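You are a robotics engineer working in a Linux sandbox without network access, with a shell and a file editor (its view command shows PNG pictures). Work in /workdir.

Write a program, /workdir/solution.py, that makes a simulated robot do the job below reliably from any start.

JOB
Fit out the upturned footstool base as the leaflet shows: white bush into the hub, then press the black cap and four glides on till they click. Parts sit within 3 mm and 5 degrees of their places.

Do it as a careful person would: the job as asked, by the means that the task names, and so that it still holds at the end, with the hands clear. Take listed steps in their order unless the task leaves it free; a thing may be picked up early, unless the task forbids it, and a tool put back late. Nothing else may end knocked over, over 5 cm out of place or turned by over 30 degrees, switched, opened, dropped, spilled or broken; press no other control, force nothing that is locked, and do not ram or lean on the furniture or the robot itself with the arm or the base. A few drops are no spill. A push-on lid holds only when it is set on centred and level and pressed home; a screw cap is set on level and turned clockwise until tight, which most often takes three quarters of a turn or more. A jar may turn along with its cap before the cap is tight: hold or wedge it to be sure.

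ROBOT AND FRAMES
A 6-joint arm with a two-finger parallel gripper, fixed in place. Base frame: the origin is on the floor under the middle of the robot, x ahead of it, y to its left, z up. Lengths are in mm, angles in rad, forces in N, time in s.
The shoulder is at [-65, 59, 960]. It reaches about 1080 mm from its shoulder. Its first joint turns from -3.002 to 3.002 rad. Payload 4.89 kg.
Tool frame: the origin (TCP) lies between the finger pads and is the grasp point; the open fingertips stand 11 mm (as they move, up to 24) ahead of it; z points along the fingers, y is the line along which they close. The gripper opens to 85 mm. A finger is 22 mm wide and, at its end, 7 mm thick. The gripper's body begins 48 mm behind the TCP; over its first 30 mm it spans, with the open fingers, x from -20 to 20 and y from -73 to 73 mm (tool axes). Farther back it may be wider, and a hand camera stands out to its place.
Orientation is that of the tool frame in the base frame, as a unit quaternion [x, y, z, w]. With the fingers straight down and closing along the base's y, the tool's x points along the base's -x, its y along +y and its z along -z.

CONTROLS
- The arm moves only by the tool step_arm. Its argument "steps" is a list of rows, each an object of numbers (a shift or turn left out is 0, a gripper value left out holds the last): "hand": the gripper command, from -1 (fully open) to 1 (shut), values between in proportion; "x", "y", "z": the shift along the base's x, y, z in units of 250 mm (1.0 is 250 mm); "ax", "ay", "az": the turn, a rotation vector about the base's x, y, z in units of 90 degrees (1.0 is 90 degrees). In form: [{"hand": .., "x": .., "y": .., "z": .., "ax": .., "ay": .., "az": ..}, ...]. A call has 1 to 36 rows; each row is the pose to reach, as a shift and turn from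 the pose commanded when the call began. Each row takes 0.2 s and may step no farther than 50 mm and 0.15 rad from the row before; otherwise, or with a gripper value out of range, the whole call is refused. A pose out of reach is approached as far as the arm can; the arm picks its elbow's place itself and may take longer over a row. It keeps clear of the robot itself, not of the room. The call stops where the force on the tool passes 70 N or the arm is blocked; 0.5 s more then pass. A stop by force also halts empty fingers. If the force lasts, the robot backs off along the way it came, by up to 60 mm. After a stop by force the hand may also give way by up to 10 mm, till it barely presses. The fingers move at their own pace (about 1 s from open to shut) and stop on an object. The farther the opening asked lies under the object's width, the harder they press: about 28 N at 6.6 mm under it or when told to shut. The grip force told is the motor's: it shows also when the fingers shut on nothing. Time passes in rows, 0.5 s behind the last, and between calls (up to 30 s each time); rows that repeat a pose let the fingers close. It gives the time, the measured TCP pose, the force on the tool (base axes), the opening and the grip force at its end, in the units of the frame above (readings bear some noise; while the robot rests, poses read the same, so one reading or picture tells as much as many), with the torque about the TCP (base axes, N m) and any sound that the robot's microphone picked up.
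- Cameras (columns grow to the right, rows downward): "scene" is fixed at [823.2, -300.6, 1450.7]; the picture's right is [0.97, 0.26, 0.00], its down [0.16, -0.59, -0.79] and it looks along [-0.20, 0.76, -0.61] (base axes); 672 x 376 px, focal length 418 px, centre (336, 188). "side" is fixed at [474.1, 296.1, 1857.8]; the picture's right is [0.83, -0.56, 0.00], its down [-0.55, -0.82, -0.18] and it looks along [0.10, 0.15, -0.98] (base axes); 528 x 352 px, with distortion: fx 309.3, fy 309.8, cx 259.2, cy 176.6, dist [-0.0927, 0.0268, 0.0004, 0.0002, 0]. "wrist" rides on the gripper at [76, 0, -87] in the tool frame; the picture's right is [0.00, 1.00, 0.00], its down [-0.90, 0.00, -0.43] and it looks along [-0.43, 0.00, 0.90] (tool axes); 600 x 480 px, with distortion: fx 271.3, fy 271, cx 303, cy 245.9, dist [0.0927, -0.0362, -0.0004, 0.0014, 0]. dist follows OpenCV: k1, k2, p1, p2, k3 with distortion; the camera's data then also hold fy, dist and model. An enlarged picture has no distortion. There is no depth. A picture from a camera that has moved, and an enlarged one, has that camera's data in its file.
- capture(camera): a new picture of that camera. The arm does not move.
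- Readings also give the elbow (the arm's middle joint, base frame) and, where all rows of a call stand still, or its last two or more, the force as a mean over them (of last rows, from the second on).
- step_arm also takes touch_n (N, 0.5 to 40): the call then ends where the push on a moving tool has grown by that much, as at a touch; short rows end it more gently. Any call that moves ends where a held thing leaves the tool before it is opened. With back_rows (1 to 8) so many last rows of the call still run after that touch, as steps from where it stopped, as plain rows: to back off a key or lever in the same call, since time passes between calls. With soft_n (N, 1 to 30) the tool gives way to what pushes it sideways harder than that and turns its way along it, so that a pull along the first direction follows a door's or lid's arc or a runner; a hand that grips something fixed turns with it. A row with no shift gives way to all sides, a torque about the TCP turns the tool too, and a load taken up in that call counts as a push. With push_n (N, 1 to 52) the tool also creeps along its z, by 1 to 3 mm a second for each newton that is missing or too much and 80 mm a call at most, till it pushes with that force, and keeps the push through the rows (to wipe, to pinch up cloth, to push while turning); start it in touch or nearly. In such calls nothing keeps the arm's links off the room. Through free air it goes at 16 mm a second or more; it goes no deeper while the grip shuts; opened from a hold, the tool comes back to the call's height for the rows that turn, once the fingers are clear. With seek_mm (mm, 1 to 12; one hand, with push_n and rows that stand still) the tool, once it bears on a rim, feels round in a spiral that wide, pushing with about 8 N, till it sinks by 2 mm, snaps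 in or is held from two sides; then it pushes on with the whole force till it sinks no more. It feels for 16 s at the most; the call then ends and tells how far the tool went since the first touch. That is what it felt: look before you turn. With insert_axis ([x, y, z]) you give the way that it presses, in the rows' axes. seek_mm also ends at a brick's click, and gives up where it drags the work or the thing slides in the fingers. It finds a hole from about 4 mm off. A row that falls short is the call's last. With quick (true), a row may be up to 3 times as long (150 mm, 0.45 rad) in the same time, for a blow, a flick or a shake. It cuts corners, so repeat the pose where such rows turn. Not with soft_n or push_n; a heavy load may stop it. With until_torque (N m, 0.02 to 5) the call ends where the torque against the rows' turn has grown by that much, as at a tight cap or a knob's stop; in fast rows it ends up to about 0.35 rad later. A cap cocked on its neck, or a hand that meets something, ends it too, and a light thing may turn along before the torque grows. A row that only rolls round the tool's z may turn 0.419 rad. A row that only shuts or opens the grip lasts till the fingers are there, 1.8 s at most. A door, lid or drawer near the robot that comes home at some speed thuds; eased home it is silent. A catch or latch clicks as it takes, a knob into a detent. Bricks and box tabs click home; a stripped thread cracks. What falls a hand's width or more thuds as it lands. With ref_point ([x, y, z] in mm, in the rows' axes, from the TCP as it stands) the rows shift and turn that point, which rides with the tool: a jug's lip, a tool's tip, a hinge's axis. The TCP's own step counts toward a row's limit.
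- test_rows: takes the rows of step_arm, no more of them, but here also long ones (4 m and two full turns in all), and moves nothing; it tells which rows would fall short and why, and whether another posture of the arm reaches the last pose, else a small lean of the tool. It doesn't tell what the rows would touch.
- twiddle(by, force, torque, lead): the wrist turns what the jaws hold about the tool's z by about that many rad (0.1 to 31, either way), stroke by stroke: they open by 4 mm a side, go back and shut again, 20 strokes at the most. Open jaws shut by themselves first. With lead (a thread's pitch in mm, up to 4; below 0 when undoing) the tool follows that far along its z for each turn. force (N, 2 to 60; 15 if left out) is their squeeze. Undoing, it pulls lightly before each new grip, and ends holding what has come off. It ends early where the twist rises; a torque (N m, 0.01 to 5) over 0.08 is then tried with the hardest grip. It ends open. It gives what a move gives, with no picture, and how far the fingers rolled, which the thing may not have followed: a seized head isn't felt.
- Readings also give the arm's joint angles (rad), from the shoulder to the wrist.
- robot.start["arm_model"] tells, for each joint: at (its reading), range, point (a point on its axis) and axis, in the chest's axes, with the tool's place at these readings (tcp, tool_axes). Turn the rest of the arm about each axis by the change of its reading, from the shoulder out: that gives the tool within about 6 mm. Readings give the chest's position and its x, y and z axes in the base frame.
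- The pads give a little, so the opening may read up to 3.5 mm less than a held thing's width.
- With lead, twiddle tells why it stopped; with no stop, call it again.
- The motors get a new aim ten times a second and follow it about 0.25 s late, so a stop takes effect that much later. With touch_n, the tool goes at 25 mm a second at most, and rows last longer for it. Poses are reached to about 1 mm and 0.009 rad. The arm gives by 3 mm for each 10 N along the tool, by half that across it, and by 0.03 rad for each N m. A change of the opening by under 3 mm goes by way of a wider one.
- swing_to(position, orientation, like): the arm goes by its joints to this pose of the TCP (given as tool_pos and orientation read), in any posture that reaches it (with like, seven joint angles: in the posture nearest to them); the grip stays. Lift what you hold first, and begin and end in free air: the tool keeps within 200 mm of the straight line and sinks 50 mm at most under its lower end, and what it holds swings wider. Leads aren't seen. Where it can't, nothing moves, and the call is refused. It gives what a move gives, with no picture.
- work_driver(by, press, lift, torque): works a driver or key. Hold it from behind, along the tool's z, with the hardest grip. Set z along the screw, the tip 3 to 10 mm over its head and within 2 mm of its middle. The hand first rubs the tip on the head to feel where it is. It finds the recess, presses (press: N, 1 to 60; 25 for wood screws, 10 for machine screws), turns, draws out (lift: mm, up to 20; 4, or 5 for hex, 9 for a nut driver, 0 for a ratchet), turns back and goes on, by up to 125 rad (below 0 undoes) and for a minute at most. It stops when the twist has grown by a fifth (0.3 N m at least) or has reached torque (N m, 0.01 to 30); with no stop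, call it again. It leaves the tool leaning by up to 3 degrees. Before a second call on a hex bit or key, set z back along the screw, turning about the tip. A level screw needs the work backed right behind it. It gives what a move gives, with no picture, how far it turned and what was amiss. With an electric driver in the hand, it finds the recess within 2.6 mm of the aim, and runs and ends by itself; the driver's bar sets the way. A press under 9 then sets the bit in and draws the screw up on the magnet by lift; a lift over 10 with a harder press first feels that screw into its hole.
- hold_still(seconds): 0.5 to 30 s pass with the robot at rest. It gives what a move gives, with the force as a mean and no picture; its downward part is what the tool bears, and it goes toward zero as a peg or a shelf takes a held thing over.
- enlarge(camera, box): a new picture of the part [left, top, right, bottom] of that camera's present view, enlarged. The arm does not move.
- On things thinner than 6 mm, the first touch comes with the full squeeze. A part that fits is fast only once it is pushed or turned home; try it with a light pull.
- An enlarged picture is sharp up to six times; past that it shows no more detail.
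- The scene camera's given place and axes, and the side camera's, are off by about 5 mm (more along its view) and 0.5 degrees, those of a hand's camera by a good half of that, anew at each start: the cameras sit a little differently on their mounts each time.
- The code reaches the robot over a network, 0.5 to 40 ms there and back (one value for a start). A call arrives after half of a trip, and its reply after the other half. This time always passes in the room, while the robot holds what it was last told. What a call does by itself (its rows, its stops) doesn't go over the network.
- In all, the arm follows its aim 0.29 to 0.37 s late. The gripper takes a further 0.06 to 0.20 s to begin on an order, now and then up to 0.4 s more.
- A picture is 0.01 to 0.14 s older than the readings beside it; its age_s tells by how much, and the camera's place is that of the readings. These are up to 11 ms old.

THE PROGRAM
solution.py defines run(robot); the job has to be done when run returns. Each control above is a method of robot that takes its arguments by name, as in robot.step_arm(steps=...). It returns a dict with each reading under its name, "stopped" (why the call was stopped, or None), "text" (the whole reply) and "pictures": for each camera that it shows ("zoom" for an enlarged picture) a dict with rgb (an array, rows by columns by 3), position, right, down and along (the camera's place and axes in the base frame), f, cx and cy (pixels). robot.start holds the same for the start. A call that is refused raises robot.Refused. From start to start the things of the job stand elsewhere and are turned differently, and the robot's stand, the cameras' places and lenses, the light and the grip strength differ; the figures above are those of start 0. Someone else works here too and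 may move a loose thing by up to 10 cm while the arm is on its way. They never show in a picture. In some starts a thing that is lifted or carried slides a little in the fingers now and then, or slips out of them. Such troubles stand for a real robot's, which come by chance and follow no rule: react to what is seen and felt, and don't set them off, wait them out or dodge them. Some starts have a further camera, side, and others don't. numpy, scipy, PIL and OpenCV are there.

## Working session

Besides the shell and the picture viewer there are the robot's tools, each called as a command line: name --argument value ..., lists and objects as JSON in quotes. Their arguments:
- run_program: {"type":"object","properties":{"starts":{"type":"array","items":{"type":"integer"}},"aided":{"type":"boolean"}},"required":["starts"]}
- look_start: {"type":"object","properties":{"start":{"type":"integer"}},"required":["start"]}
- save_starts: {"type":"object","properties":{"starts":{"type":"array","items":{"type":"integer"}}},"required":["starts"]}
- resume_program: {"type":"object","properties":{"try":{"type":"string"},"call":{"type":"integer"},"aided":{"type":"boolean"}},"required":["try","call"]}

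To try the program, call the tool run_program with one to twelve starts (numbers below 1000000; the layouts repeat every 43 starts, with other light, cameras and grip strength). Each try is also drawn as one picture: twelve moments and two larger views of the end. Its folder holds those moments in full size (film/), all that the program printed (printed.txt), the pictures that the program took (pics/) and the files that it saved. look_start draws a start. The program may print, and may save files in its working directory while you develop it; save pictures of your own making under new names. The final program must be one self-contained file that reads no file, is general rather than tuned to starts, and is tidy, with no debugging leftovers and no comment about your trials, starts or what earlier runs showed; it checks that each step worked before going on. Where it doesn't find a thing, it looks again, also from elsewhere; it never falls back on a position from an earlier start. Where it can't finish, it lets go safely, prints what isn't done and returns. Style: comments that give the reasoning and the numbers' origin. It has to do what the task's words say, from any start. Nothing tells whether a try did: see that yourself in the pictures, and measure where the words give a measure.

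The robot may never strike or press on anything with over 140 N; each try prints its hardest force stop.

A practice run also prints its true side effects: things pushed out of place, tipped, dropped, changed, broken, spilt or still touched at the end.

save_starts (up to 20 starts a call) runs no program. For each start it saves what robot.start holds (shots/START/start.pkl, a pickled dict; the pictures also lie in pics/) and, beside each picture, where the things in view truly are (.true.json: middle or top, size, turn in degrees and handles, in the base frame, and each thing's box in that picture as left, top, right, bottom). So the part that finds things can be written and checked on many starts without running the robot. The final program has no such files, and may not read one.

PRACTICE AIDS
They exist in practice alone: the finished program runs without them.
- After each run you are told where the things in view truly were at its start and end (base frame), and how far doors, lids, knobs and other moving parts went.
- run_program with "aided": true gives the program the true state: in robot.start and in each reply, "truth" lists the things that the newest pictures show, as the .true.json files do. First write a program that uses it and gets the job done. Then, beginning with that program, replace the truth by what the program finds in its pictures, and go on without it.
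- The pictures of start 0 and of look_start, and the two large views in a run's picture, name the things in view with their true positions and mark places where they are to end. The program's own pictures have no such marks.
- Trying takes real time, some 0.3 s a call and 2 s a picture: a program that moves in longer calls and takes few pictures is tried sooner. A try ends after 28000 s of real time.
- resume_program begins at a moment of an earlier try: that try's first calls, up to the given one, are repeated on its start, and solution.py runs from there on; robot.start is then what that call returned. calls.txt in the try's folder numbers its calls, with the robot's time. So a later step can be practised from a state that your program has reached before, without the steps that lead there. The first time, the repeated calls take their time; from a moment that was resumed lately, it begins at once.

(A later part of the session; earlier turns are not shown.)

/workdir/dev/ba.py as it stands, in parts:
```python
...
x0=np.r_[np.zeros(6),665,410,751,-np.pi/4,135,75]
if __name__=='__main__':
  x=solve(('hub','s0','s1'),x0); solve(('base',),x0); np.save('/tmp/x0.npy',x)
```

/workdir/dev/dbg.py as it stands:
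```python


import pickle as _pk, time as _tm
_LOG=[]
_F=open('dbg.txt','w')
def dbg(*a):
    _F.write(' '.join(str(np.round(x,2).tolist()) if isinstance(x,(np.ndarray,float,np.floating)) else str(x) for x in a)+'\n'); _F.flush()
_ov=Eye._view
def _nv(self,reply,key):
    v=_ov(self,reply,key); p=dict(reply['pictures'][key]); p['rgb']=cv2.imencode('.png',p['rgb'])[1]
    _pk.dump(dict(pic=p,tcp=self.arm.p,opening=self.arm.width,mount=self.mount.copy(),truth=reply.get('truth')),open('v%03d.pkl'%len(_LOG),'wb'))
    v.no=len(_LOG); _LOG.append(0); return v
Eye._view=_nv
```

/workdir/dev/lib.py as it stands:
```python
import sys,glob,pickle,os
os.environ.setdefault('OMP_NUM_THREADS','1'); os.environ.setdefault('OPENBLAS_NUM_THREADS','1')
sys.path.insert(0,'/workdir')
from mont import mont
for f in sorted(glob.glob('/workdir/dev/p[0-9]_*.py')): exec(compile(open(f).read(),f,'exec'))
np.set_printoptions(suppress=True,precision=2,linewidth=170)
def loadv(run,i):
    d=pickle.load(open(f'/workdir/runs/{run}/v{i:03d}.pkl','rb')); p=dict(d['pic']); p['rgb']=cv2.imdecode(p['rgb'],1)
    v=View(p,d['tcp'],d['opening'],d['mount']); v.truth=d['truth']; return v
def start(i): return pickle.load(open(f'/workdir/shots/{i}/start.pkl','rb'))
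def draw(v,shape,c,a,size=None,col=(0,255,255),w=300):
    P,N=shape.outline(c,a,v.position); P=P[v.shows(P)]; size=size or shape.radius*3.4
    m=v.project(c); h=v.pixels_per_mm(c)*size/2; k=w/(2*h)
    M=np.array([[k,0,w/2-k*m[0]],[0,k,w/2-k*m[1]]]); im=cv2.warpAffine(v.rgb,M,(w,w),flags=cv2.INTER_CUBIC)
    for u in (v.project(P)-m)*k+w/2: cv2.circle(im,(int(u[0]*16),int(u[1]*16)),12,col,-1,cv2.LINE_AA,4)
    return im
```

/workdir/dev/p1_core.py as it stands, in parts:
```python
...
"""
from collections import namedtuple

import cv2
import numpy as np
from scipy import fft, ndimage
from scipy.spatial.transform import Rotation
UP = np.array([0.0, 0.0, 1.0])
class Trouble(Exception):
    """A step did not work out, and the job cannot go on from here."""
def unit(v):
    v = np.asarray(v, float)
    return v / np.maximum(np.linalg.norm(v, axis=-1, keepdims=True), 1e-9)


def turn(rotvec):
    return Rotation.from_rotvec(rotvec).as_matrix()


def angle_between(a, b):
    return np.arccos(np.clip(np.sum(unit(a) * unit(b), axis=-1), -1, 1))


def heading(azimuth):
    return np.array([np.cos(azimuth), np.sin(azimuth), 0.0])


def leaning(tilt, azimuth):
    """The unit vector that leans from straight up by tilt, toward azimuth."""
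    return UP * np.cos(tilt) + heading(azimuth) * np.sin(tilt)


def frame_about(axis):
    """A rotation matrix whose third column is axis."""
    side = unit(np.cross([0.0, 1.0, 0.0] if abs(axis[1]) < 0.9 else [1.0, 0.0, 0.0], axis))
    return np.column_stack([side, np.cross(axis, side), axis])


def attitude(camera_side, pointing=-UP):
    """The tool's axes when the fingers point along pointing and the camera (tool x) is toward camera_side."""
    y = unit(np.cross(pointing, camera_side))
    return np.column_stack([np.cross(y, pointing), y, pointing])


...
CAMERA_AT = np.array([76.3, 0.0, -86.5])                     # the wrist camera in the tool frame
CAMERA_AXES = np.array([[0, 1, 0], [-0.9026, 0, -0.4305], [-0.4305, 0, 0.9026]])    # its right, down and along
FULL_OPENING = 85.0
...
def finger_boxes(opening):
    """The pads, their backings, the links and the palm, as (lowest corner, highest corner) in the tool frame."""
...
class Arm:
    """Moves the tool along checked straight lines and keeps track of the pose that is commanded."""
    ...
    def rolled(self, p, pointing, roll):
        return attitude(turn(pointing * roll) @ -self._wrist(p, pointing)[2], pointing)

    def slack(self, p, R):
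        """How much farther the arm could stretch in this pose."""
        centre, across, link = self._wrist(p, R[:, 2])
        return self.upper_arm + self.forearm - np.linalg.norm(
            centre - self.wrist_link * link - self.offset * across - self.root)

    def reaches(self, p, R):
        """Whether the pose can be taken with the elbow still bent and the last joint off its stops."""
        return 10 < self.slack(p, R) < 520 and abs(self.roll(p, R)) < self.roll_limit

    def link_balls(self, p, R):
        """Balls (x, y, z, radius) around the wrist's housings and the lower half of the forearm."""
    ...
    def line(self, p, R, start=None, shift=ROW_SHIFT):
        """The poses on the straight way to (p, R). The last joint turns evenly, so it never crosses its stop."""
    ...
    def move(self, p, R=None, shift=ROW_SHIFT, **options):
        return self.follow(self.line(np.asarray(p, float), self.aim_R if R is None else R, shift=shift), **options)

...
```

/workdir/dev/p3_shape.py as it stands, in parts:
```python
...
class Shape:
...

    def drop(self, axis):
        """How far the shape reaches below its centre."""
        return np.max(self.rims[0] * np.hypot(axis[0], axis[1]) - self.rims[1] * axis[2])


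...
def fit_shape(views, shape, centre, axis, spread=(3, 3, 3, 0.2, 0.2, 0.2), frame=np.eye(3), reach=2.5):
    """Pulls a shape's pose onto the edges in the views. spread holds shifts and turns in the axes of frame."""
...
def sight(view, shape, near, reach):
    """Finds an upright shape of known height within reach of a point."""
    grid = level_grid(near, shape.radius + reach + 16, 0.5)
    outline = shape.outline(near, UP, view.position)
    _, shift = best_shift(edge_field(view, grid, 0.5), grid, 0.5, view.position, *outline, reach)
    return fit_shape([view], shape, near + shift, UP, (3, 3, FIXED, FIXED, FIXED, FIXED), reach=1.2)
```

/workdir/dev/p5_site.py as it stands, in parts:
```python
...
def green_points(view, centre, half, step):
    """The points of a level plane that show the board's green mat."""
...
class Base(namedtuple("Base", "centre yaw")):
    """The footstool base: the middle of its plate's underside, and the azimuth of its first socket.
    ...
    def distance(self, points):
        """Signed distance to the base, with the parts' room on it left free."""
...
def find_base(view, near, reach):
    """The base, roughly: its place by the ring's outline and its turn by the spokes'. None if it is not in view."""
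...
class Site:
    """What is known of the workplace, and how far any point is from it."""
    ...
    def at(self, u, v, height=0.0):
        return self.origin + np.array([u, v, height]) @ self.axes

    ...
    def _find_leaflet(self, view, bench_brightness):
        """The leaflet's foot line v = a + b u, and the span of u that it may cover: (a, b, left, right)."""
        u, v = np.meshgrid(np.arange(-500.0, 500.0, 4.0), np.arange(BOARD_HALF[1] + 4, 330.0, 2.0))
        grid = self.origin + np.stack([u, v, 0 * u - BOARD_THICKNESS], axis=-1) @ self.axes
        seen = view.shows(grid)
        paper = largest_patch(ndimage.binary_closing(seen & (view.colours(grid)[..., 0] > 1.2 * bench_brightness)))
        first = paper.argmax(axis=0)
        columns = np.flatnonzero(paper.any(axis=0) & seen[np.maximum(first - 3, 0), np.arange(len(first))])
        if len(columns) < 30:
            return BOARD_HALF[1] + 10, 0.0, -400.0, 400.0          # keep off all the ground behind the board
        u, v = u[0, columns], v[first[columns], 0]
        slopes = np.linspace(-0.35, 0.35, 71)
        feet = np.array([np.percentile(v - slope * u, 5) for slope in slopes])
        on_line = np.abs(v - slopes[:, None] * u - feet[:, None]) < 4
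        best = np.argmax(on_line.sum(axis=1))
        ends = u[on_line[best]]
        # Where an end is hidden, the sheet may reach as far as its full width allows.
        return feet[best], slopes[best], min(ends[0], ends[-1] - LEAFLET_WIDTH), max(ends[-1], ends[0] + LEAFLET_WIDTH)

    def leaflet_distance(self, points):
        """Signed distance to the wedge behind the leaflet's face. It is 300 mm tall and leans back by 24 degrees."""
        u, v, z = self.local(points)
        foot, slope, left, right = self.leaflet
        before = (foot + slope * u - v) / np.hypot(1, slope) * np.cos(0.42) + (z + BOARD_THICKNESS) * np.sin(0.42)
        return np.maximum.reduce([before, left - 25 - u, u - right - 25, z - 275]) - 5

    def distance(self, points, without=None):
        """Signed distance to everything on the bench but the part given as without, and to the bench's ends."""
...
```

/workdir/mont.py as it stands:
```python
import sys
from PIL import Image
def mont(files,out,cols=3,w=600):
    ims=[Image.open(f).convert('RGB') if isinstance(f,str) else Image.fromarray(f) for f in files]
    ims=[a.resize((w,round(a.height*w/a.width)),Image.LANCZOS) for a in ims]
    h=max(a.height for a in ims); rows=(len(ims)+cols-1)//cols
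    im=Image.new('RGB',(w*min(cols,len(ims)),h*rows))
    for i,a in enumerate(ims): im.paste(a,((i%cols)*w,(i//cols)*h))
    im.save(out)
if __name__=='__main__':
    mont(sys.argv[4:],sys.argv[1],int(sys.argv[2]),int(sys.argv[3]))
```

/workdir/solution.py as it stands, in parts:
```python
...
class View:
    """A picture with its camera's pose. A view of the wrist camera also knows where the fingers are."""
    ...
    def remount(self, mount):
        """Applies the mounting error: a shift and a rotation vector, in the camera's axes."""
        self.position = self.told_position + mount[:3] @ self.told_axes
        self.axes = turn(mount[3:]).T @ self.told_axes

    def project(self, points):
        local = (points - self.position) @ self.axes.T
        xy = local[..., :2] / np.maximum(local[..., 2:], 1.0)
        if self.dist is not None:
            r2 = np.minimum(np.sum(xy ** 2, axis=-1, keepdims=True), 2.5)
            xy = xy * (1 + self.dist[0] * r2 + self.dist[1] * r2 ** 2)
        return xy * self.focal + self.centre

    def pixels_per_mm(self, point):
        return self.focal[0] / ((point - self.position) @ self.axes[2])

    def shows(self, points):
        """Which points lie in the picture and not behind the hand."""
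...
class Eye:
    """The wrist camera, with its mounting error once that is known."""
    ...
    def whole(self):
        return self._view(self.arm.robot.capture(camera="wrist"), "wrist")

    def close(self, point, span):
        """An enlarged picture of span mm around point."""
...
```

View /workdir/pics/a.png

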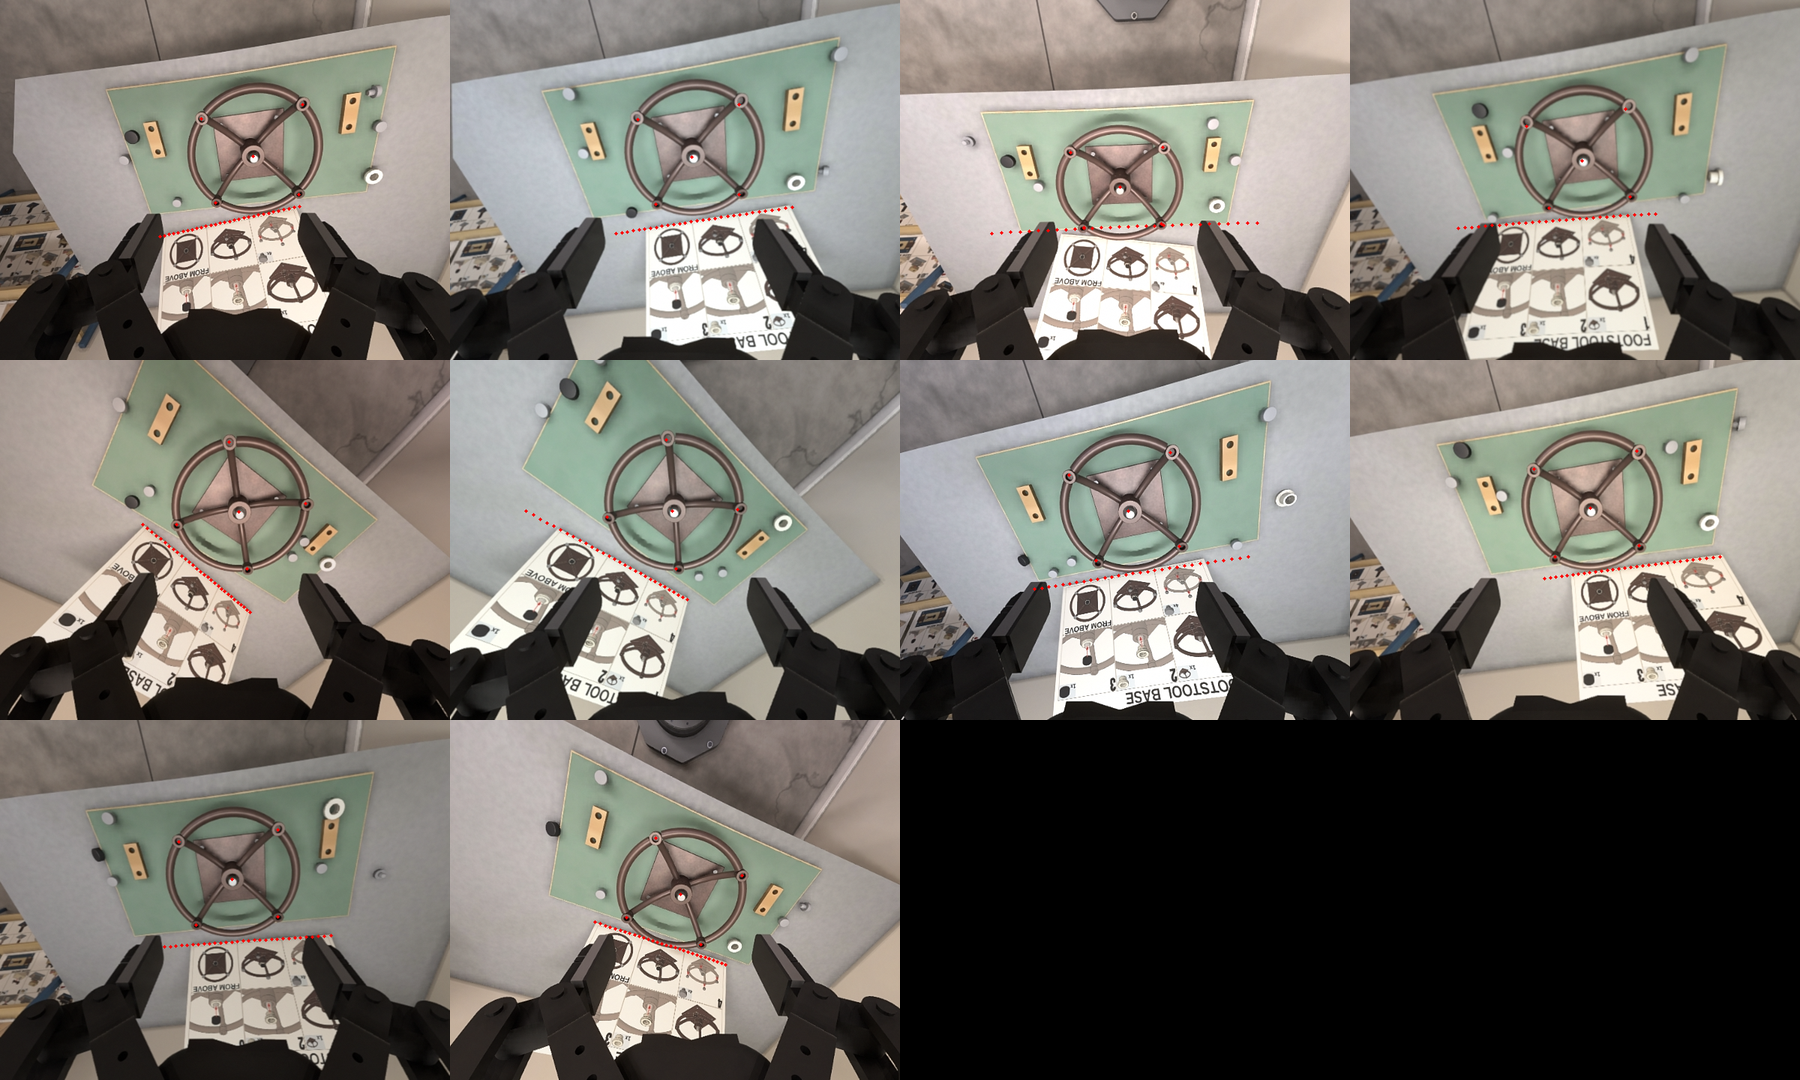

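```bash
cd /workdir/dev; cat > p6_motion.py <<'E'


# ------------------------------------------------------------------------------------------------------ getting about

# Balls (x, y, z, radius) in the tool frame around the camera, the box opposite it and the gripper's body.
HOUSINGS = np.array([(85, 0, -98, 32), (-58, 0, -110, 36), (0, 0, -115, 45), (0, 0, -160, 45), (0, 0, -205, 45)], float)


@lru_cache(maxsize=None)
def hand_balls(opening):
    """The hand as balls in the tool frame: those of the housings, and points all over the fingers and the palm."""
    points = []
    for (low, high), spacing in zip(finger_boxes(opening), (6, 9, 12, 18) * 2):
        ticks = [np.linspace(a, b, int(np.ceil((b - a) / spacing)) + 1) for a, b in zip(low, high)]
        points.append(np.stack(np.meshgrid(*ticks), axis=-1).reshape(-1, 3))
    points = np.concatenate(points)
    return np.concatenate([np.column_stack([points, np.zeros(len(points))]), HOUSINGS])


class Pilot:
    """Takes the tool from pose to pose without touching what the site holds."""

    def __init__(self, arm, site):
        self.arm, self.site = arm, site
        self.held = None              # the part in the fingers, with its pose in the tool frame

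    def clearances(self, poses, opening, without=None, held=None):
        """For each pose, the least distance from the hand, the wrist and a held part to anything."""
        balls = hand_balls(round(opening))
        if held is not None:
            balls = np.concatenate([balls, np.pad(held.kind.shape.rim_points(held.centre, held.axis), ((0, 0), (0, 1)))])
        placed = np.array([np.concatenate([np.column_stack([p + balls[:, :3] @ R.T, balls[:, 3]]),
                                           self.arm.link_balls(p, R)]) for p, R in poses], np.float32)
        return np.min(self.site.distance(placed[..., :3], without) - placed[..., 3], axis=1)

    def _raised(self, p, R, height):
        """The pose lifted to a height, and drawn in toward the robot as far as the arm's reach asks."""
        p = np.array([p[0], p[1], max(p[2], height)])
        roll = self.arm.roll(p, R)
        while self.arm.slack(p, R) < 15 and np.hypot(*(p - self.arm.root)[:2]) > 400:
            p = p - 5 * unit((p - self.arm.root) * [1, 1, 0])
        return p, self.arm.rolled(p, R[:, 2], roll)

    def _routes(self, p, R):
        """Lists of waypoints, the shortest first: straight, then up, over and down."""
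        p0, R0 = self.arm.aim_p, self.arm.aim_R
        yield [(p, R)]
        for back_out, back_in in ((0, 0), (60, 0), (0, 60), (60, 60), (130, 130)):
            first, last = (p0 - back_out * R0[:, 2], R0), (p - back_in * R[:, 2], R)
            for height in self.site.origin[2] + np.array([90, 160, 210, 270, 350]):
                yield [first, self._raised(*first, height), self._raised(*last, height), last, (p, R)]

    def _margin(self, route):
        """How far a route stays beyond the clearance asked: 1 mm at its ends, growing to 15 mm away from them."""
        poses = [(self.arm.aim_p, self.arm.aim_R)]
        for p, R in route:
            poses += self.arm.line(p, R, start=poses[-1], shift=12)
        if any(self.arm.slack(p, R) < 3 for p, R in poses[1:]):
            return -np.inf
        steps = [np.linalg.norm(b[0] - a[0]) + 60 * np.linalg.norm(b[1] - a[1]) for a, b in zip(poses, poses[1:])]
        way = np.concatenate([[0], np.cumsum(steps)])
        clearances = self.clearances(poses, max(self.arm.width, self.arm.opening), held=self.held)
        asked = np.minimum(15, 1 + 0.1 * np.minimum(way, way[-1] - way))
        # From a start in touch with something, it is enough not to come any closer.
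        asked = np.where(way < 40, np.minimum(asked, clearances[0] - 0.5), asked)
        return np.min(np.where(clearances < np.minimum(asked, 1), -np.inf, clearances - asked))

    def travel(self, p, R):
        """Goes to a pose by the first clear route, or else by the least tight one."""
        best, best_margin = None, -np.inf
        for route in self._routes(p, R):
            margin = self._margin(route)
            if margin > best_margin:
                best, best_margin = route, margin
            if margin >= 0:
                break
        if best is None:
            raise Trouble("there is no clear way for the arm")
        for p, R in best:         # a call for each leg, so that no corner is cut
            there = np.linalg.norm(p - self.arm.aim_p) < 0.01 and np.linalg.norm(R - self.arm.aim_R) < 1e-4
            if not there and not self.arm.move(p, R):
                raise Trouble(f"the arm was stopped on its way ({self.arm.reply['stopped']})")

    def in_sight(self, point, camera):
        """Whether nothing on the site stands between a camera and the room around a point."""
        ray = point + np.arange(30.0, 200.0, 5.0)[:, None] * unit(camera - point)
        return min(self.site.base.distance(ray).min(), self.site.leaflet_distance(ray).min()) > 15

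    def viewpoint(self, point, camera):
        """A pose that puts the camera at a place, with the point in the part of the picture that the hand leaves free."""
        options = []
        for pointing in [-UP] + [-leaning(tilt, azimuth) for tilt in (0.2, 0.4, 0.6) for azimuth in np.arange(8) * np.pi / 4]:
            for azimuth in np.arange(16) * np.pi / 8:
                R = attitude(heading(azimuth), pointing)
                right, down, along = CAMERA_AXES @ ((point - camera) @ R)
                if abs(right) < 0.55 * along and -0.55 * along < down < 0.08 * along:
                    p = camera - R @ CAMERA_AT
                    if self.arm.reaches(p, R):
                        roll_change = abs(self.arm.roll(p, R) - self.arm.roll(self.arm.aim_p, self.arm.aim_R))
                        options.append((3 * angle_between(pointing, -UP) + 0.5 * roll_change + abs(right) / along, p, R))
        for _, p, R in sorted(options, key=lambda option: option[0])[:40]:
            if self.clearances([(p, R)], FULL_OPENING, held=self.held)[0] > 20:
                return p, R
        return None


def overhead(arm, point, height, camera_side, lean=0.0):
    """The pose at a height over a point and aimed at it, leaning outward by lean or by as much as the reach asks."""
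    outward = unit((point - arm.root) * [1, 1, 0])
    for tilt in np.arange(lean, 0.8, 0.04):
        pointing = outward * np.sin(tilt) - UP * np.cos(tilt)
        p, R = point - height * pointing, attitude(camera_side, pointing)
        if arm.reaches(p, R):
            return p, R
    raise Trouble("the work is out of reach")


# --------------------------------------------------------------------------------------------------------- calibration

def sightings(views, base, reach):
    """Where the views show the seats: (view, seat, pixel) for each one whose outline is found."""
    found = []
    for view in views:
        for k in range(5):
            shape = HUB if k == 4 else SOCKET
            if view.shows(shape.rim_points(base.seat(k), UP)).mean() > 0.85:
                fit = sight(view, shape, base.seat(k), reach)
                if fit.share > 0.55:
                    found.append((view, k, view.project(fit.centre)))
    return found


def calibrate(views, base):
    """Solves for the camera's mounting error and the base's pose together, from views with the hand turned about."""
    state = np.array([0, 0, 0, 0, 0, 0, *base.centre, base.yaw])

    def residuals(state):
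        errors = [state[:3] / 30, state[3:6] * 10]            # the mounting error is known to be small
        for view, k, pixel in seen:
            view.remount(state[:6])
            seat = Base(state[6:9], state[9]).seat(k)
            errors.append((view.project(seat) - pixel) / view.pixels_per_mm(seat))
        return np.concatenate(errors)

    for reach in (16, 3):
        seen = sightings(views, Base(state[6:9], state[9]), reach)
        if len(seen) < 10:
            return None
        state = optimize.least_squares(residuals, state, loss="soft_l1", f_scale=0.3,
                                       x_scale=[1, 1, 1, 0.003, 0.003, 0.003, 1, 1, 1, 0.01]).x
        errors = residuals(state)
    dbg('calib', len(seen), state[:3], np.degrees(state[3:6]), state[6:9], np.degrees(state[9]), np.percentile(np.abs(errors), 80), np.abs(errors).max())  #D
    return (state[:6], Base(state[6:9], state[9])) if np.percentile(np.abs(errors), 80) < 0.6 else None
E
python3 - <<'E'
s=open('p1_core.py').read()
s=s.replace("from collections import namedtuple\n","from collections import namedtuple\nfrom functools import lru_cache\n").replace("from scipy import fft, ndimage","from scipy import ndimage, optimize")
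open('p1_core.py','w').write(s)
s=open('p3_shape.py').read()
s=s.replace('''    def drop(self, axis):''','''    def rim_points(self, centre, axis):
        """A sparse set of points on all the rims."""
        r, h, phi = self.rims[:3, ::5]
        return centre + np.column_stack([r * np.cos(phi), r * np.sin(phi), h]) @ frame_about(axis).T

    def drop(self, axis):''')
open('p3_shape.py','w').write(s)
s=open('p5_site.py').read()
s=s.replace("1.2 * bench_brightness","1.12 * bench_brightness")
open('p5_site.py','w').write(s)
E
cat > collect.py <<'E'

def run(robot):
    arm=Arm(robot); eye=Eye(arm)
    c=green_points(View(robot.start['pictures']['scene']),UP*750,1300,5.).mean(0); out=unit((c-arm.root)*[1,1,0])
    arm.move(*overhead(arm,c,440,-out)); v=eye.whole()
    site=Site(v,c,arm.root); site.base=find_base(v,site.origin,110); pilot=Pilot(arm,site)
    dbg('site',site.origin,site.axes[0],np.array(site.leaflet),site.base.centre,site.base.yaw)
    T=robot.capture(camera='wrist')['truth']+robot.start['truth']
    W=[];C=[]
    for az,h,lean in ((0,240,0),(2.0,200,0),(-2.0,200,0),(0,190,0.45)):
        pilot.travel(*overhead(arm,site.base.seat(4),h,turn(UP*az)@-out,lean))
        dbg(arm.reply['joint angles'],arm.roll(arm.p,arm.R),arm.slack(arm.p,arm.R),arm.reply['elbow'],arm.link_balls(arm.p,arm.R)[[5,8],:3])
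        w=eye.close(site.base.seat(4),340); W.append(w)
        for k in range(5):
            if w.shows(SOCKET.rim_points(site.base.seat(k),UP)).all(): C.append(eye.close(site.base.seat(k),90))
    calibrate(W,site.base); eye.mount,site.base=calibrate(C,site.base)
    pilot.travel(*overhead(arm,site.base.centre,440,-site.axes[1])); v=eye.whole(); base=site.base
    site=Site(v,base.centre,arm.root); site.base=base; pilot.site=site
    dbg('site',site.origin,site.axes[0],np.array(site.leaflet),site.base.centre,site.base.yaw)
    _pk.dump(dict(site.__dict__,base=tuple(base)),open('site.pkl','wb'))
    T+=robot.capture(camera='wrist')['truth']
    for s in (-1,1):
        P=site.at(s*280,0,8); pilot.travel(*pilot.viewpoint(P,P+UP*400-site.axes[1]*40+site.axes[0]*s*(-30 if s<0 else 0)))
        for vv in (-100,100): dbg('tile',eye.close(site.at(s*270,vv,8),260).no)
    parts={(t['name'],round(t['centre'][0]/8),round(t['centre'][1]/8)):t for t in T if 'footstool' not in t['name']}
    seen=False
    for t in parts.values():
        if t['tilt']==0 and 'glide' in t['name']:
            if seen: continue
            seen=True
        P=np.array(t['centre']); nos=[]
        for az in (0.3,1.9,3.4,5.0):
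            for tilt in (0.7,0.5,0.3):
                cam=P+220*leaning(tilt,az); pose=pilot.in_sight(P,cam) and pilot.viewpoint(P,cam)
                if pose: pilot.travel(*pose); nos.append(eye.close(P,70).no); break
        dbg('part',(t['name'],t['centre'],t['tilt'],nos))
    dbg('truth',list(parts.values()))
E
cat > build.sh <<'E'
#!/bin/bash
# build.sh [extra.py]  -> dev build;  build.sh final -> clean build
cd /workdir/dev
if [ "$1" == final ]; then cat p[0-9]_*.py | grep -v '#D$' > ../solution.py
else cat p[0-9]_*.py dbg.py $1 > ../solution.py; fi
python3 -m py_compile ../solution.py; rm -rf ../__pycache__
E
chmod +x build.sh; ./build.sh collect.py; echo "def dbg(*a): print(*[np.round(x,2) if isinstance(x,(np.ndarray,float)) else x for x in a])" >> lib.py
```

```text
(no output)
```

run_program --starts '[1,9,28]' --aided true

```text
start 1: the program ran to its end; ended at 99 s after 77 calls; force stops 0; side effects: none; picture: runs/009_start1/film.png
truly, at the start (base frame, mm): white hub bush middle [494.0, 811.0, 763.0], turned 137.0 degrees; black post cap middle [786.0, 271.0, 758.0], turned 20.0 degrees; grey foot glide middle [375.0, 645.0, 763.0], turned 45.0 degrees; grey foot glide middle [409.0, 718.0, 762.0], turned 78.0 degrees; grey foot glide middle [852.0, 282.0, 751.0], turned -90.0 degrees; grey foot glide middle [873.0, 453.0, 762.0], turned -5.0 degrees
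truly, at the end (base frame, mm): white hub bush middle [494.0, 811.0, 763.0], turned 137.0 degrees; black post cap middle [786.0, 271.0, 758.0], turned 20.0 degrees; grey foot glide middle [375.0, 645.0, 763.0], turned 45.0 degrees; grey foot glide middle [409.0, 718.0, 762.0], turned 78.0 degrees; grey foot glide middle [852.0, 282.0, 751.0], turned -90.0 degrees; grey foot glide middle [873.0, 453.0, 762.0], turned -5.0 degrees; footstool base middle [629.0, 516.0, 799.0], turned -45.0 degrees; footstool job board middle [629.0, 516.0, 753.0], turned -45.0 degrees

start 9: the program ran to its end; ended at 91 s after 69 calls; force stops 0; side effects: none; picture: runs/009_start9/film.png
truly, at the start (base frame, mm): white hub bush middle [517.0, 650.0, 757.0], turned 141.0 degrees; black post cap middle [911.0, 155.0, 758.0], turned -42.0 degrees; grey foot glide middle [412.0, 356.0, 762.0], turned -169.0 degrees; grey foot glide middle [582.0, 583.0, 762.0], turned -178.0 degrees; grey foot glide middle [915.0, 280.0, 762.0], turned -128.0 degrees; grey foot glide middle [799.0, 215.0, 762.0], turned 39.0 degrees; footstool base middle [665.0, 339.0, 799.0], turned -45.0 degrees
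truly, at the end (base frame, mm): white hub bush middle [517.0, 650.0, 757.0], turned 141.0 degrees; black post cap middle [911.0, 155.0, 758.0], turned -42.0 degrees; grey foot glide middle [412.0, 356.0, 762.0], turned -169.0 degrees; grey foot glide middle [582.0, 583.0, 762.0], turned -178.0 degrees; grey foot glide middle [915.0, 280.0, 762.0], turned -128.0 degrees; grey foot glide middle [799.0, 215.0, 762.0], turned 39.0 degrees; footstool base middle [665.0, 339.0, 799.0], turned -45.0 degrees; footstool job board middle [665.0, 339.0, 753.0], turned -45.0 degrees

start 28: the program ran to its end; ended at 94 s after 70 calls; force stops 0; side effects: none; picture: runs/009_start28/film.png
truly, at the start (base frame, mm): white hub bush middle [422.0, 683.0, 752.0], turned 89.0 degrees; black post cap middle [921.0, 215.0, 754.0], turned 163.0 degrees; grey foot glide middle [570.0, 665.0, 762.0], turned 101.0 degrees; grey foot glide middle [337.0, 506.0, 762.0], turned 75.0 degrees; grey foot glide middle [846.0, 327.0, 762.0], turned 120.0 degrees; grey foot glide middle [907.0, 301.0, 762.0], turned 51.0 degrees; footstool base middle [629.0, 375.0, 799.0], turned -45.0 degrees
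truly, at the end (base frame, mm): white hub bush middle [422.0, 683.0, 752.0], turned 89.0 degrees; black post cap middle [921.0, 215.0, 754.0], turned 163.0 degrees; grey foot glide middle [570.0, 665.0, 762.0], turned 101.0 degrees; grey foot glide middle [337.0, 506.0, 762.0], turned 75.0 degrees; grey foot glide middle [846.0, 327.0, 762.0], turned 120.0 degrees; grey foot glide middle [907.0, 301.0, 762.0], turned 51.0 degrees; footstool leaflet middle [868.0, 560.0, 873.0], turned -44.0 degrees; footstool base middle [629.0, 375.0, 799.0], turned -45.0 degrees; footstool job board middle [629.0, 375.0, 753.0], turned -45.0 degrees
```

```bash
cd /workdir; for s in 1 9 28; do grep -v '^truth\|^tile' runs/009_start$s/dbg.txt | cut -c1-260; echo; done
```

```text
site [627.87, 515.32, 750.0] [0.71, -0.7, 0.0] [216.38, 0.13, -136.0, 300.0] [627.87, 515.32, 750.0] 0.0
[0.562, 0.667, 0.0, 0.867, 1.532, 1.567, -0.11] -0.11 75.86 [279.7, 143.7, 1295.6] [[621.75, 335.43, 1308.14], [436.07, 236.46, 1300.74]]
[0.562, 0.672, 0.0, 0.963, 1.632, 1.569, -2.107] -2.11 92.67 [279.5, 147.0, 1294.4] [[622.96, 336.78, 1267.07], [437.62, 237.83, 1280.7]]
[0.562, 0.672, 0.0, 0.965, 1.634, 1.574, 1.89] 1.89 93.04 [281.2, 146.4, 1292.9] [[622.5, 336.88, 1266.93], [437.22, 237.85, 1280.77]]
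[0.501, 0.314, 0.0, 1.775, 2.529, 1.466, -0.136] -0.14 300.57 [171.8, 69.9, 1364.5] [[480.67, 213.35, 1170.37], [313.43, 138.88, 1274.35]]
calib 18 [-1.67, -0.3, -1.48] [-0.26, 0.07, 0.44] [629.21, 516.8, 750.72] -0.18 0.13 0.36
site [629.05, 518.31, 750.72] [0.7, -0.71, 0.0] [216.88, 0.13, -124.0, 300.0] [629.21, 516.8, 750.72] -0.0
part ('white hub bush', [494.0, 811.0, 763.0], 0, [28, 29, 30, 31])
part ('black post cap', [786.0, 271.0, 758.0], 0, [32, 33, 34, 35])
part ('grey foot glide', [375.0, 645.0, 763.0], 95, [36, 37, 38, 39])
part ('grey foot glide', [409.0, 718.0, 762.0], 0, [40, 41, 42, 43])

site [668.44, 337.08, 750.0] [0.71, -0.71, 0.0] [217.13, 0.12, -144.0, 276.0] [663.94, 334.08, 750.0] 0.05
[0.309, 0.456, 0.0, 1.201, 1.656, 1.569, -0.176] -0.18 142.64 [231.8, 65.6, 1342.2] [[615.05, 161.66, 1307.5], [411.21, 112.26, 1325.7]]
[0.311, 0.471, 0.0, 1.285, 1.751, 1.573, -2.176] -2.18 162.66 [241.0, 65.5, 1339.3] [[614.89, 162.5, 1266.71], [413.78, 113.65, 1305.34]]
[0.309, 0.468, 0.0, 1.29, 1.758, 1.571, 1.826] 1.83 163.74 [240.9, 63.1, 1340.4] [[614.27, 161.42, 1266.11], [413.18, 112.89, 1305.26]]
[0.236, 0.145, 0.0, 1.99, 2.569, 1.452, -0.218] -0.22 370.89 [114.8, 19.7, 1379.2] [[445.52, 76.8, 1171.44], [269.3, 50.07, 1283.49]]
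calib 14 [1.04, -2.67, 8.21] [0.13, 0.05, 0.3] [664.72, 338.72, 751.15] -0.22 0.2 0.27
site [664.79, 338.4, 751.15] [0.7, -0.71, 0.0] [213.35, 0.12, -148.0, 280.0] [664.72, 338.72, 751.15] -0.0
part ('white hub bush', [517.0, 650.0, 757.0], 69, [28, 29, 30, 31])
part ('black post cap', [911.0, 155.0, 758.0], 0, [32, 33, 34, 35])
part ('grey foot glide', [412.0, 356.0, 762.0], 0, [36, 37, 38, 39])

site [630.65, 372.69, 750.0] [0.71, -0.71, 0.0] [209.29, 0.01, -172.0, 252.0] [627.65, 368.19, 750.0] 0.02
[0.375, 0.417, 0.0, 1.258, 1.677, 1.567, -0.192] -0.19 155.89 [218.0, 69.4, 1352.2] [[588.65, 192.38, 1307.76], [388.84, 129.75, 1329.65]]
[0.377, 0.438, 0.0, 1.333, 1.766, 1.571, -2.192] -2.19 174.5 [224.0, 72.1, 1342.9] [[590.71, 193.38, 1266.74], [393.78, 131.82, 1308.64]]
[0.377, 0.435, 0.0, 1.337, 1.773, 1.571, 1.81] 1.81 175.23 [224.3, 72.3, 1345.4] [[589.51, 193.83, 1267.0], [392.69, 131.98, 1309.0]]
[0.298, 0.115, 0.0, 2.025, 2.574, 1.452, -0.246] -0.25 383.17 [106.3, 22.4, 1381.0] [[426.92, 97.18, 1170.76], [253.53, 59.59, 1284.12]]
calib 18 [1.9, -3.43, 7.75] [-0.21, 0.25, -0.18] [629.03, 375.22, 750.91] 0.08 0.17 0.4
site [629.57, 375.93, 750.91] [0.71, -0.7, 0.0] [206.69, 0.01, -172.0, 252.0] [629.03, 375.22, 750.91] 0.0
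part ('white hub bush', [422.0, 683.0, 752.0], 180, [29, 30, 31, 32])
part ('black post cap', [921.0, 215.0, 754.0], 31, [33, 34, 35, 36])
part ('grey foot glide', [570.0, 665.0, 762.0], 0, [37, 38, 39, 40])
```

```bash
cd /workdir/dev; cat > dims.py <<'E'
from lib import *
exec(open('/workdir/dev/old_p4_tail.py').read())
os.chdir('/workdir')
def parts(run):
    for l in open(f'runs/{run}/dbg.txt'):
        if l.startswith('part'):
            n,c,t,nos=eval(l[5:]); yield [k for k in KINDS if k.name.split()[-1] in n][0],np.array(c),t,[loadv(run,i) for i in nos]
def pose(k,c,t,V):
    best=None
    for az in ([0] if t in(0,180) else np.arange(12)*np.pi/6):
        f=fit_shape(V,k.shape,c,leaning(np.radians(t),az),reach=3)
        if best is None or f.merit>best.merit: best=f
    return best
if __name__=='__main__':
  D=[];ims=[]
  for run in sys.argv[1:]:
    for k,c,t,V in parts(run):
        f=pose(k,c,t,V); print(run,k.name,f.centre-c,round(np.degrees(angle_between(f.axis,UP)),1),t,round(f.share,2))
        D.append((run,KINDS.index(k),f.centre,f.axis,[v.no if hasattr(v,'no') else 0 for v in V]))
        ims+=[draw(v,k.shape,f.centre,f.axis,w=300,size=k.shape.radius*2.9) for v in V[:2]]
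  mont(ims[:24],'pics/a.png',6,300)
E
python3 dims.py 009_start1 009_start9 009_start28
```

```text
009_start1 white bush [ 1.19  0.69 -3.57] 1.5 0 0.57
009_start1 black cap [ 0.01 -0.32 -3.69] 3.3 0 0.62
009_start1 glide [-1.83  0.76 -3.63] 93.7 95 0.52
009_start1 glide [-0.44 -0.16 -2.66] 0.8 0 0.52
009_start9 white bush [-1.87 -1.14 -3.33] 69.2 69 0.53
009_start9 black cap [ 0.69 -0.99 -2.67] 2.2 0 0.48
009_start9 glide [ 0.17 -0.2  -2.08] 0.7 0 0.44
009_start28 white bush [ 0.37  0.66 -3.2 ] 179.1 180 0.49
009_start28 black cap [ 0.04  1.07 -3.15] 30.3 31 0.56
009_start28 glide [-0.52  0.94 -2.22] 3.1 0 0.52
```

View /workdir/pics/a.png

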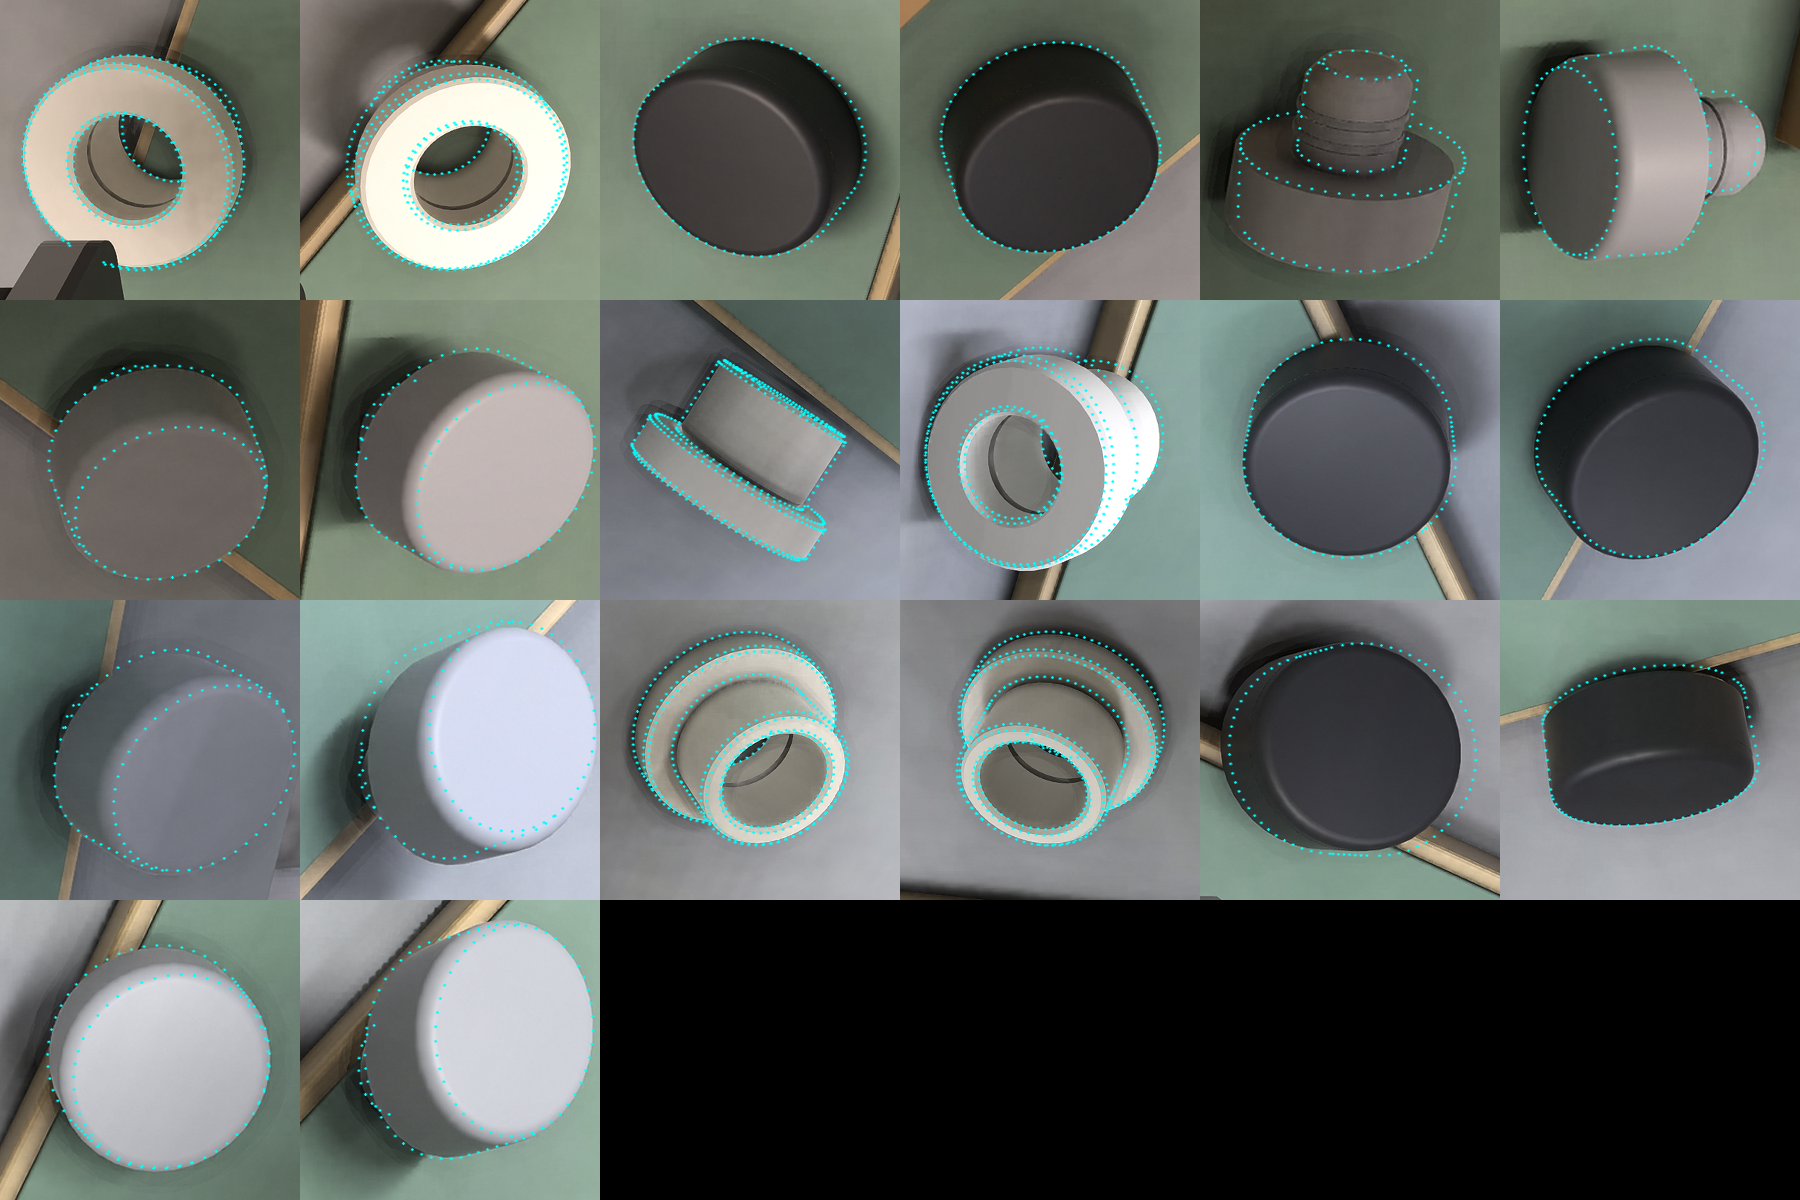

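```bash
cd /workdir/dev; cat > /tmp/a.py <<'E'
import sys; sys.path.insert(0,'/workdir/dev')
from lib import *
for i in list(range(1,8))+list(range(28,36)):
    d=pickle.load(open(f'/workdir/runs/009_start9/v{i:03d}.pkl','rb')); v=loadv('009_start9',i)
    print(i,d['pic']['age_s'],(v.told_position-v.tcp)@v.tool-CAMERA_AT,d['mount'][:3],v.centre,v.focal)
E
python3 /tmp/a.py; sed -n 1,12p ../runs/009_start9/calls.txt | cut -c1-200
```

```text
1 0.027 [0.49 0.08 0.23] [0. 0. 0.] [300.9 337.1] [475.2 475.2]
2 0.041 [ 0.53 -0.01  0.21] [0. 0. 0.] [555.9  22.8] [1633.2 1633.2]
3 0.031 [ 0.51 -0.02  0.2 ] [0. 0. 0.] [-283.8  297.8] [1631.6 1631.6]
4 0.045 [ 0.5  -0.02  0.19] [0. 0. 0.] [949.9 842.4] [1545.6 1545.6]
5 0.048 [ 0.54 -0.11  0.18] [0. 0. 0.] [305.6 595.9] [1632.8 1632.8]
6 0.04 [0.28 0.7  0.19] [0. 0. 0.] [301.6 312.5] [420.8 420.8]
7 0.044 [0.2  0.74 0.09] [0. 0. 0.] [768.1 966.5] [1249.9 1249.9]
28 0.051 [-0.33  0.39  0.36] [ 1.04 -2.67  8.21] [182.4 109.1] [1499. 1499.]
29 0.031 [-0.41  0.07  0.55] [ 1.04 -2.67  8.21] [-384.9  574.8] [1311.1 1311.1]
30 0.039 [0.61 0.56 0.08] [ 1.04 -2.67  8.21] [991.1 576.1] [1322.7 1322.7]
31 0.055 [ 0.49 -0.14 -0.05] [ 1.04 -2.67  8.21] [-84.3 198.1] [1461.6 1461.6]
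32 0.035 [-0.27  0.57  0.48] [ 1.04 -2.67  8.21] [360.3 166.2] [1512.7 1512.7]
33 0.035 [-0.5  -0.03 -0.09] [ 1.04 -2.67  8.21] [-108.7  227.6] [1446.2 1446.2]
34 0.034 [ 0.13 -0.71 -0.11] [ 1.04 -2.67  8.21] [-63.7 192.6] [1463. 1463.]
35 0.036 [0.48 0.08 0.29] [ 1.04 -2.67  8.21] [ 30.6 186. ] [1495. 1495.]
1 2.6 s step_arm
2 2.6 s capture
3 3.8 s capture
4 5.3 s step_arm
5 5.4 s enlarge
6 5.4 s enlarge
7 5.5 s enlarge
8 5.6 s enlarge
9 5.7 s enlarge
10 9.7 s step_arm
11 9.7 s enlarge
12 9.8 s enlarge
```

```bash
cd /workdir/dev; cat > /tmp/a.py <<'E'
import sys; sys.path.insert(0,'/workdir/dev')
from dims import *
ims=[]
for run in ('009_start1','009_start9'):
  for k,c,t,V in parts(run):
    if t: continue
    for v in V:
        ims.append(draw(v,k.shape,c,UP,w=300,size=k.shape.radius*3.2)); f=sight(v,k.shape,c,6)
        print(k.name,(v.position-c).round(),(f.centre-c),(f.centre-c)@v.axes.T,round(f.share,2), ((c-v.position)@v.axes.T).round())
mont(ims[:24],'pics/a.png',4,300)
E
python3 /tmp/a.py
```

```text
white bush [ 98.  33. 194.] [ 3.39  1.81 -0.  ] [ 2.4  -2.85 -0.94] 0.55 [-63.  15. 210.]
white bush [-36. 101. 193.] [ 1.15  2.67 -0.  ] [ 1.03 -2.61 -0.75] 0.57 [-42.   8. 216.]
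white bush [-139.  -36.  168.] [-3.77 -1.09 -0.  ] [-3.39 -1.36 -1.43] 0.58 [ 89. -18. 202.]
white bush [  41. -138.  168.] [ 2.13 -2.88 -0.  ] [-3.47 -0.14 -0.87] 0.55 [ 90. -22. 201.]
black cap [135.  45. 170.] [ 2.59  0.07 -0.  ] [ 2.32 -0.71 -0.91] 0.56 [-74. -12. 208.]
black cap [-47. 136. 168.] [-1.57  2.1  -0.  ] [-1.56 -1.6  -1.36] 0.57 [ 22.  16. 219.]
black cap [-138.  -37.  169.] [-3.13 -1.49 -0.  ] [-2.54 -1.76 -1.58] 0.41 [ 54.   6. 215.]
black cap [  40. -138.  168.] [ 0.55 -2.7  -0.  ] [-2.25 -1.16 -1.09] 0.51 [ 90. -21. 202.]
glide [138.  43. 171.] [3.43 1.29 0.  ] [-1.29 -2.74 -2.07] 0.51 [ 18.  17. 222.]
glide [-48. 138. 170.] [-1.34  1.94 -0.  ] [-2.28 -0.16 -0.61] 0.41 [ 94. -27. 202.]
glide [-137.  -35.  169.] [-2.    0.22 -0.  ] [-1.56  1.26 -0.19] 0.46 [ 72. -95. 185.]
glide [  41. -133.  170.] [ 0.72 -3.09 -0.  ] [ 3.03 -0.41 -0.87] 0.45 [-98. -47. 191.]
black cap [100.  30. 186.] [ 2.45  0.21 -0.  ] [ 0.73 -2.12 -1.01] 0.44 [-11.  14. 212.]
black cap [-44. 131. 160.] [-1.26  0.83 -0.  ] [-1.46 -0.09 -0.38] 0.53 [ 59.   4. 203.]
black cap [-135.  -36.  160.] [-1.08 -2.28 -0.  ] [-2.48  0.13 -0.47] 0.49 [ 54.   9. 206.]
black cap [  38. -134.  160.] [ 2.29 -2.54 -0.  ] [-2.3  -2.03 -1.52] 0.51 [ 39.  11. 208.]
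glide [132.  41. 160.] [3.81 0.82 0.  ] [-3.22 -1.62 -1.5 ] 0.54 [ 88. -19. 191.]
glide [-45. 131. 161.] [-1.39  1.06 -0.  ] [-1.01  1.43 -0.07] 0.48 [ 80. -76. 182.]
glide [-135.  -36.  160.] [-0.74 -1.29 -0.  ] [-0.91 -0.99 -0.63] 0.47 [ -7.  18. 212.]
glide [  38. -135.  161.] [ 0.8  -1.89 -0.  ] [-0.02 -1.66 -1.2 ] 0.46 [ -4.  19. 213.]
```

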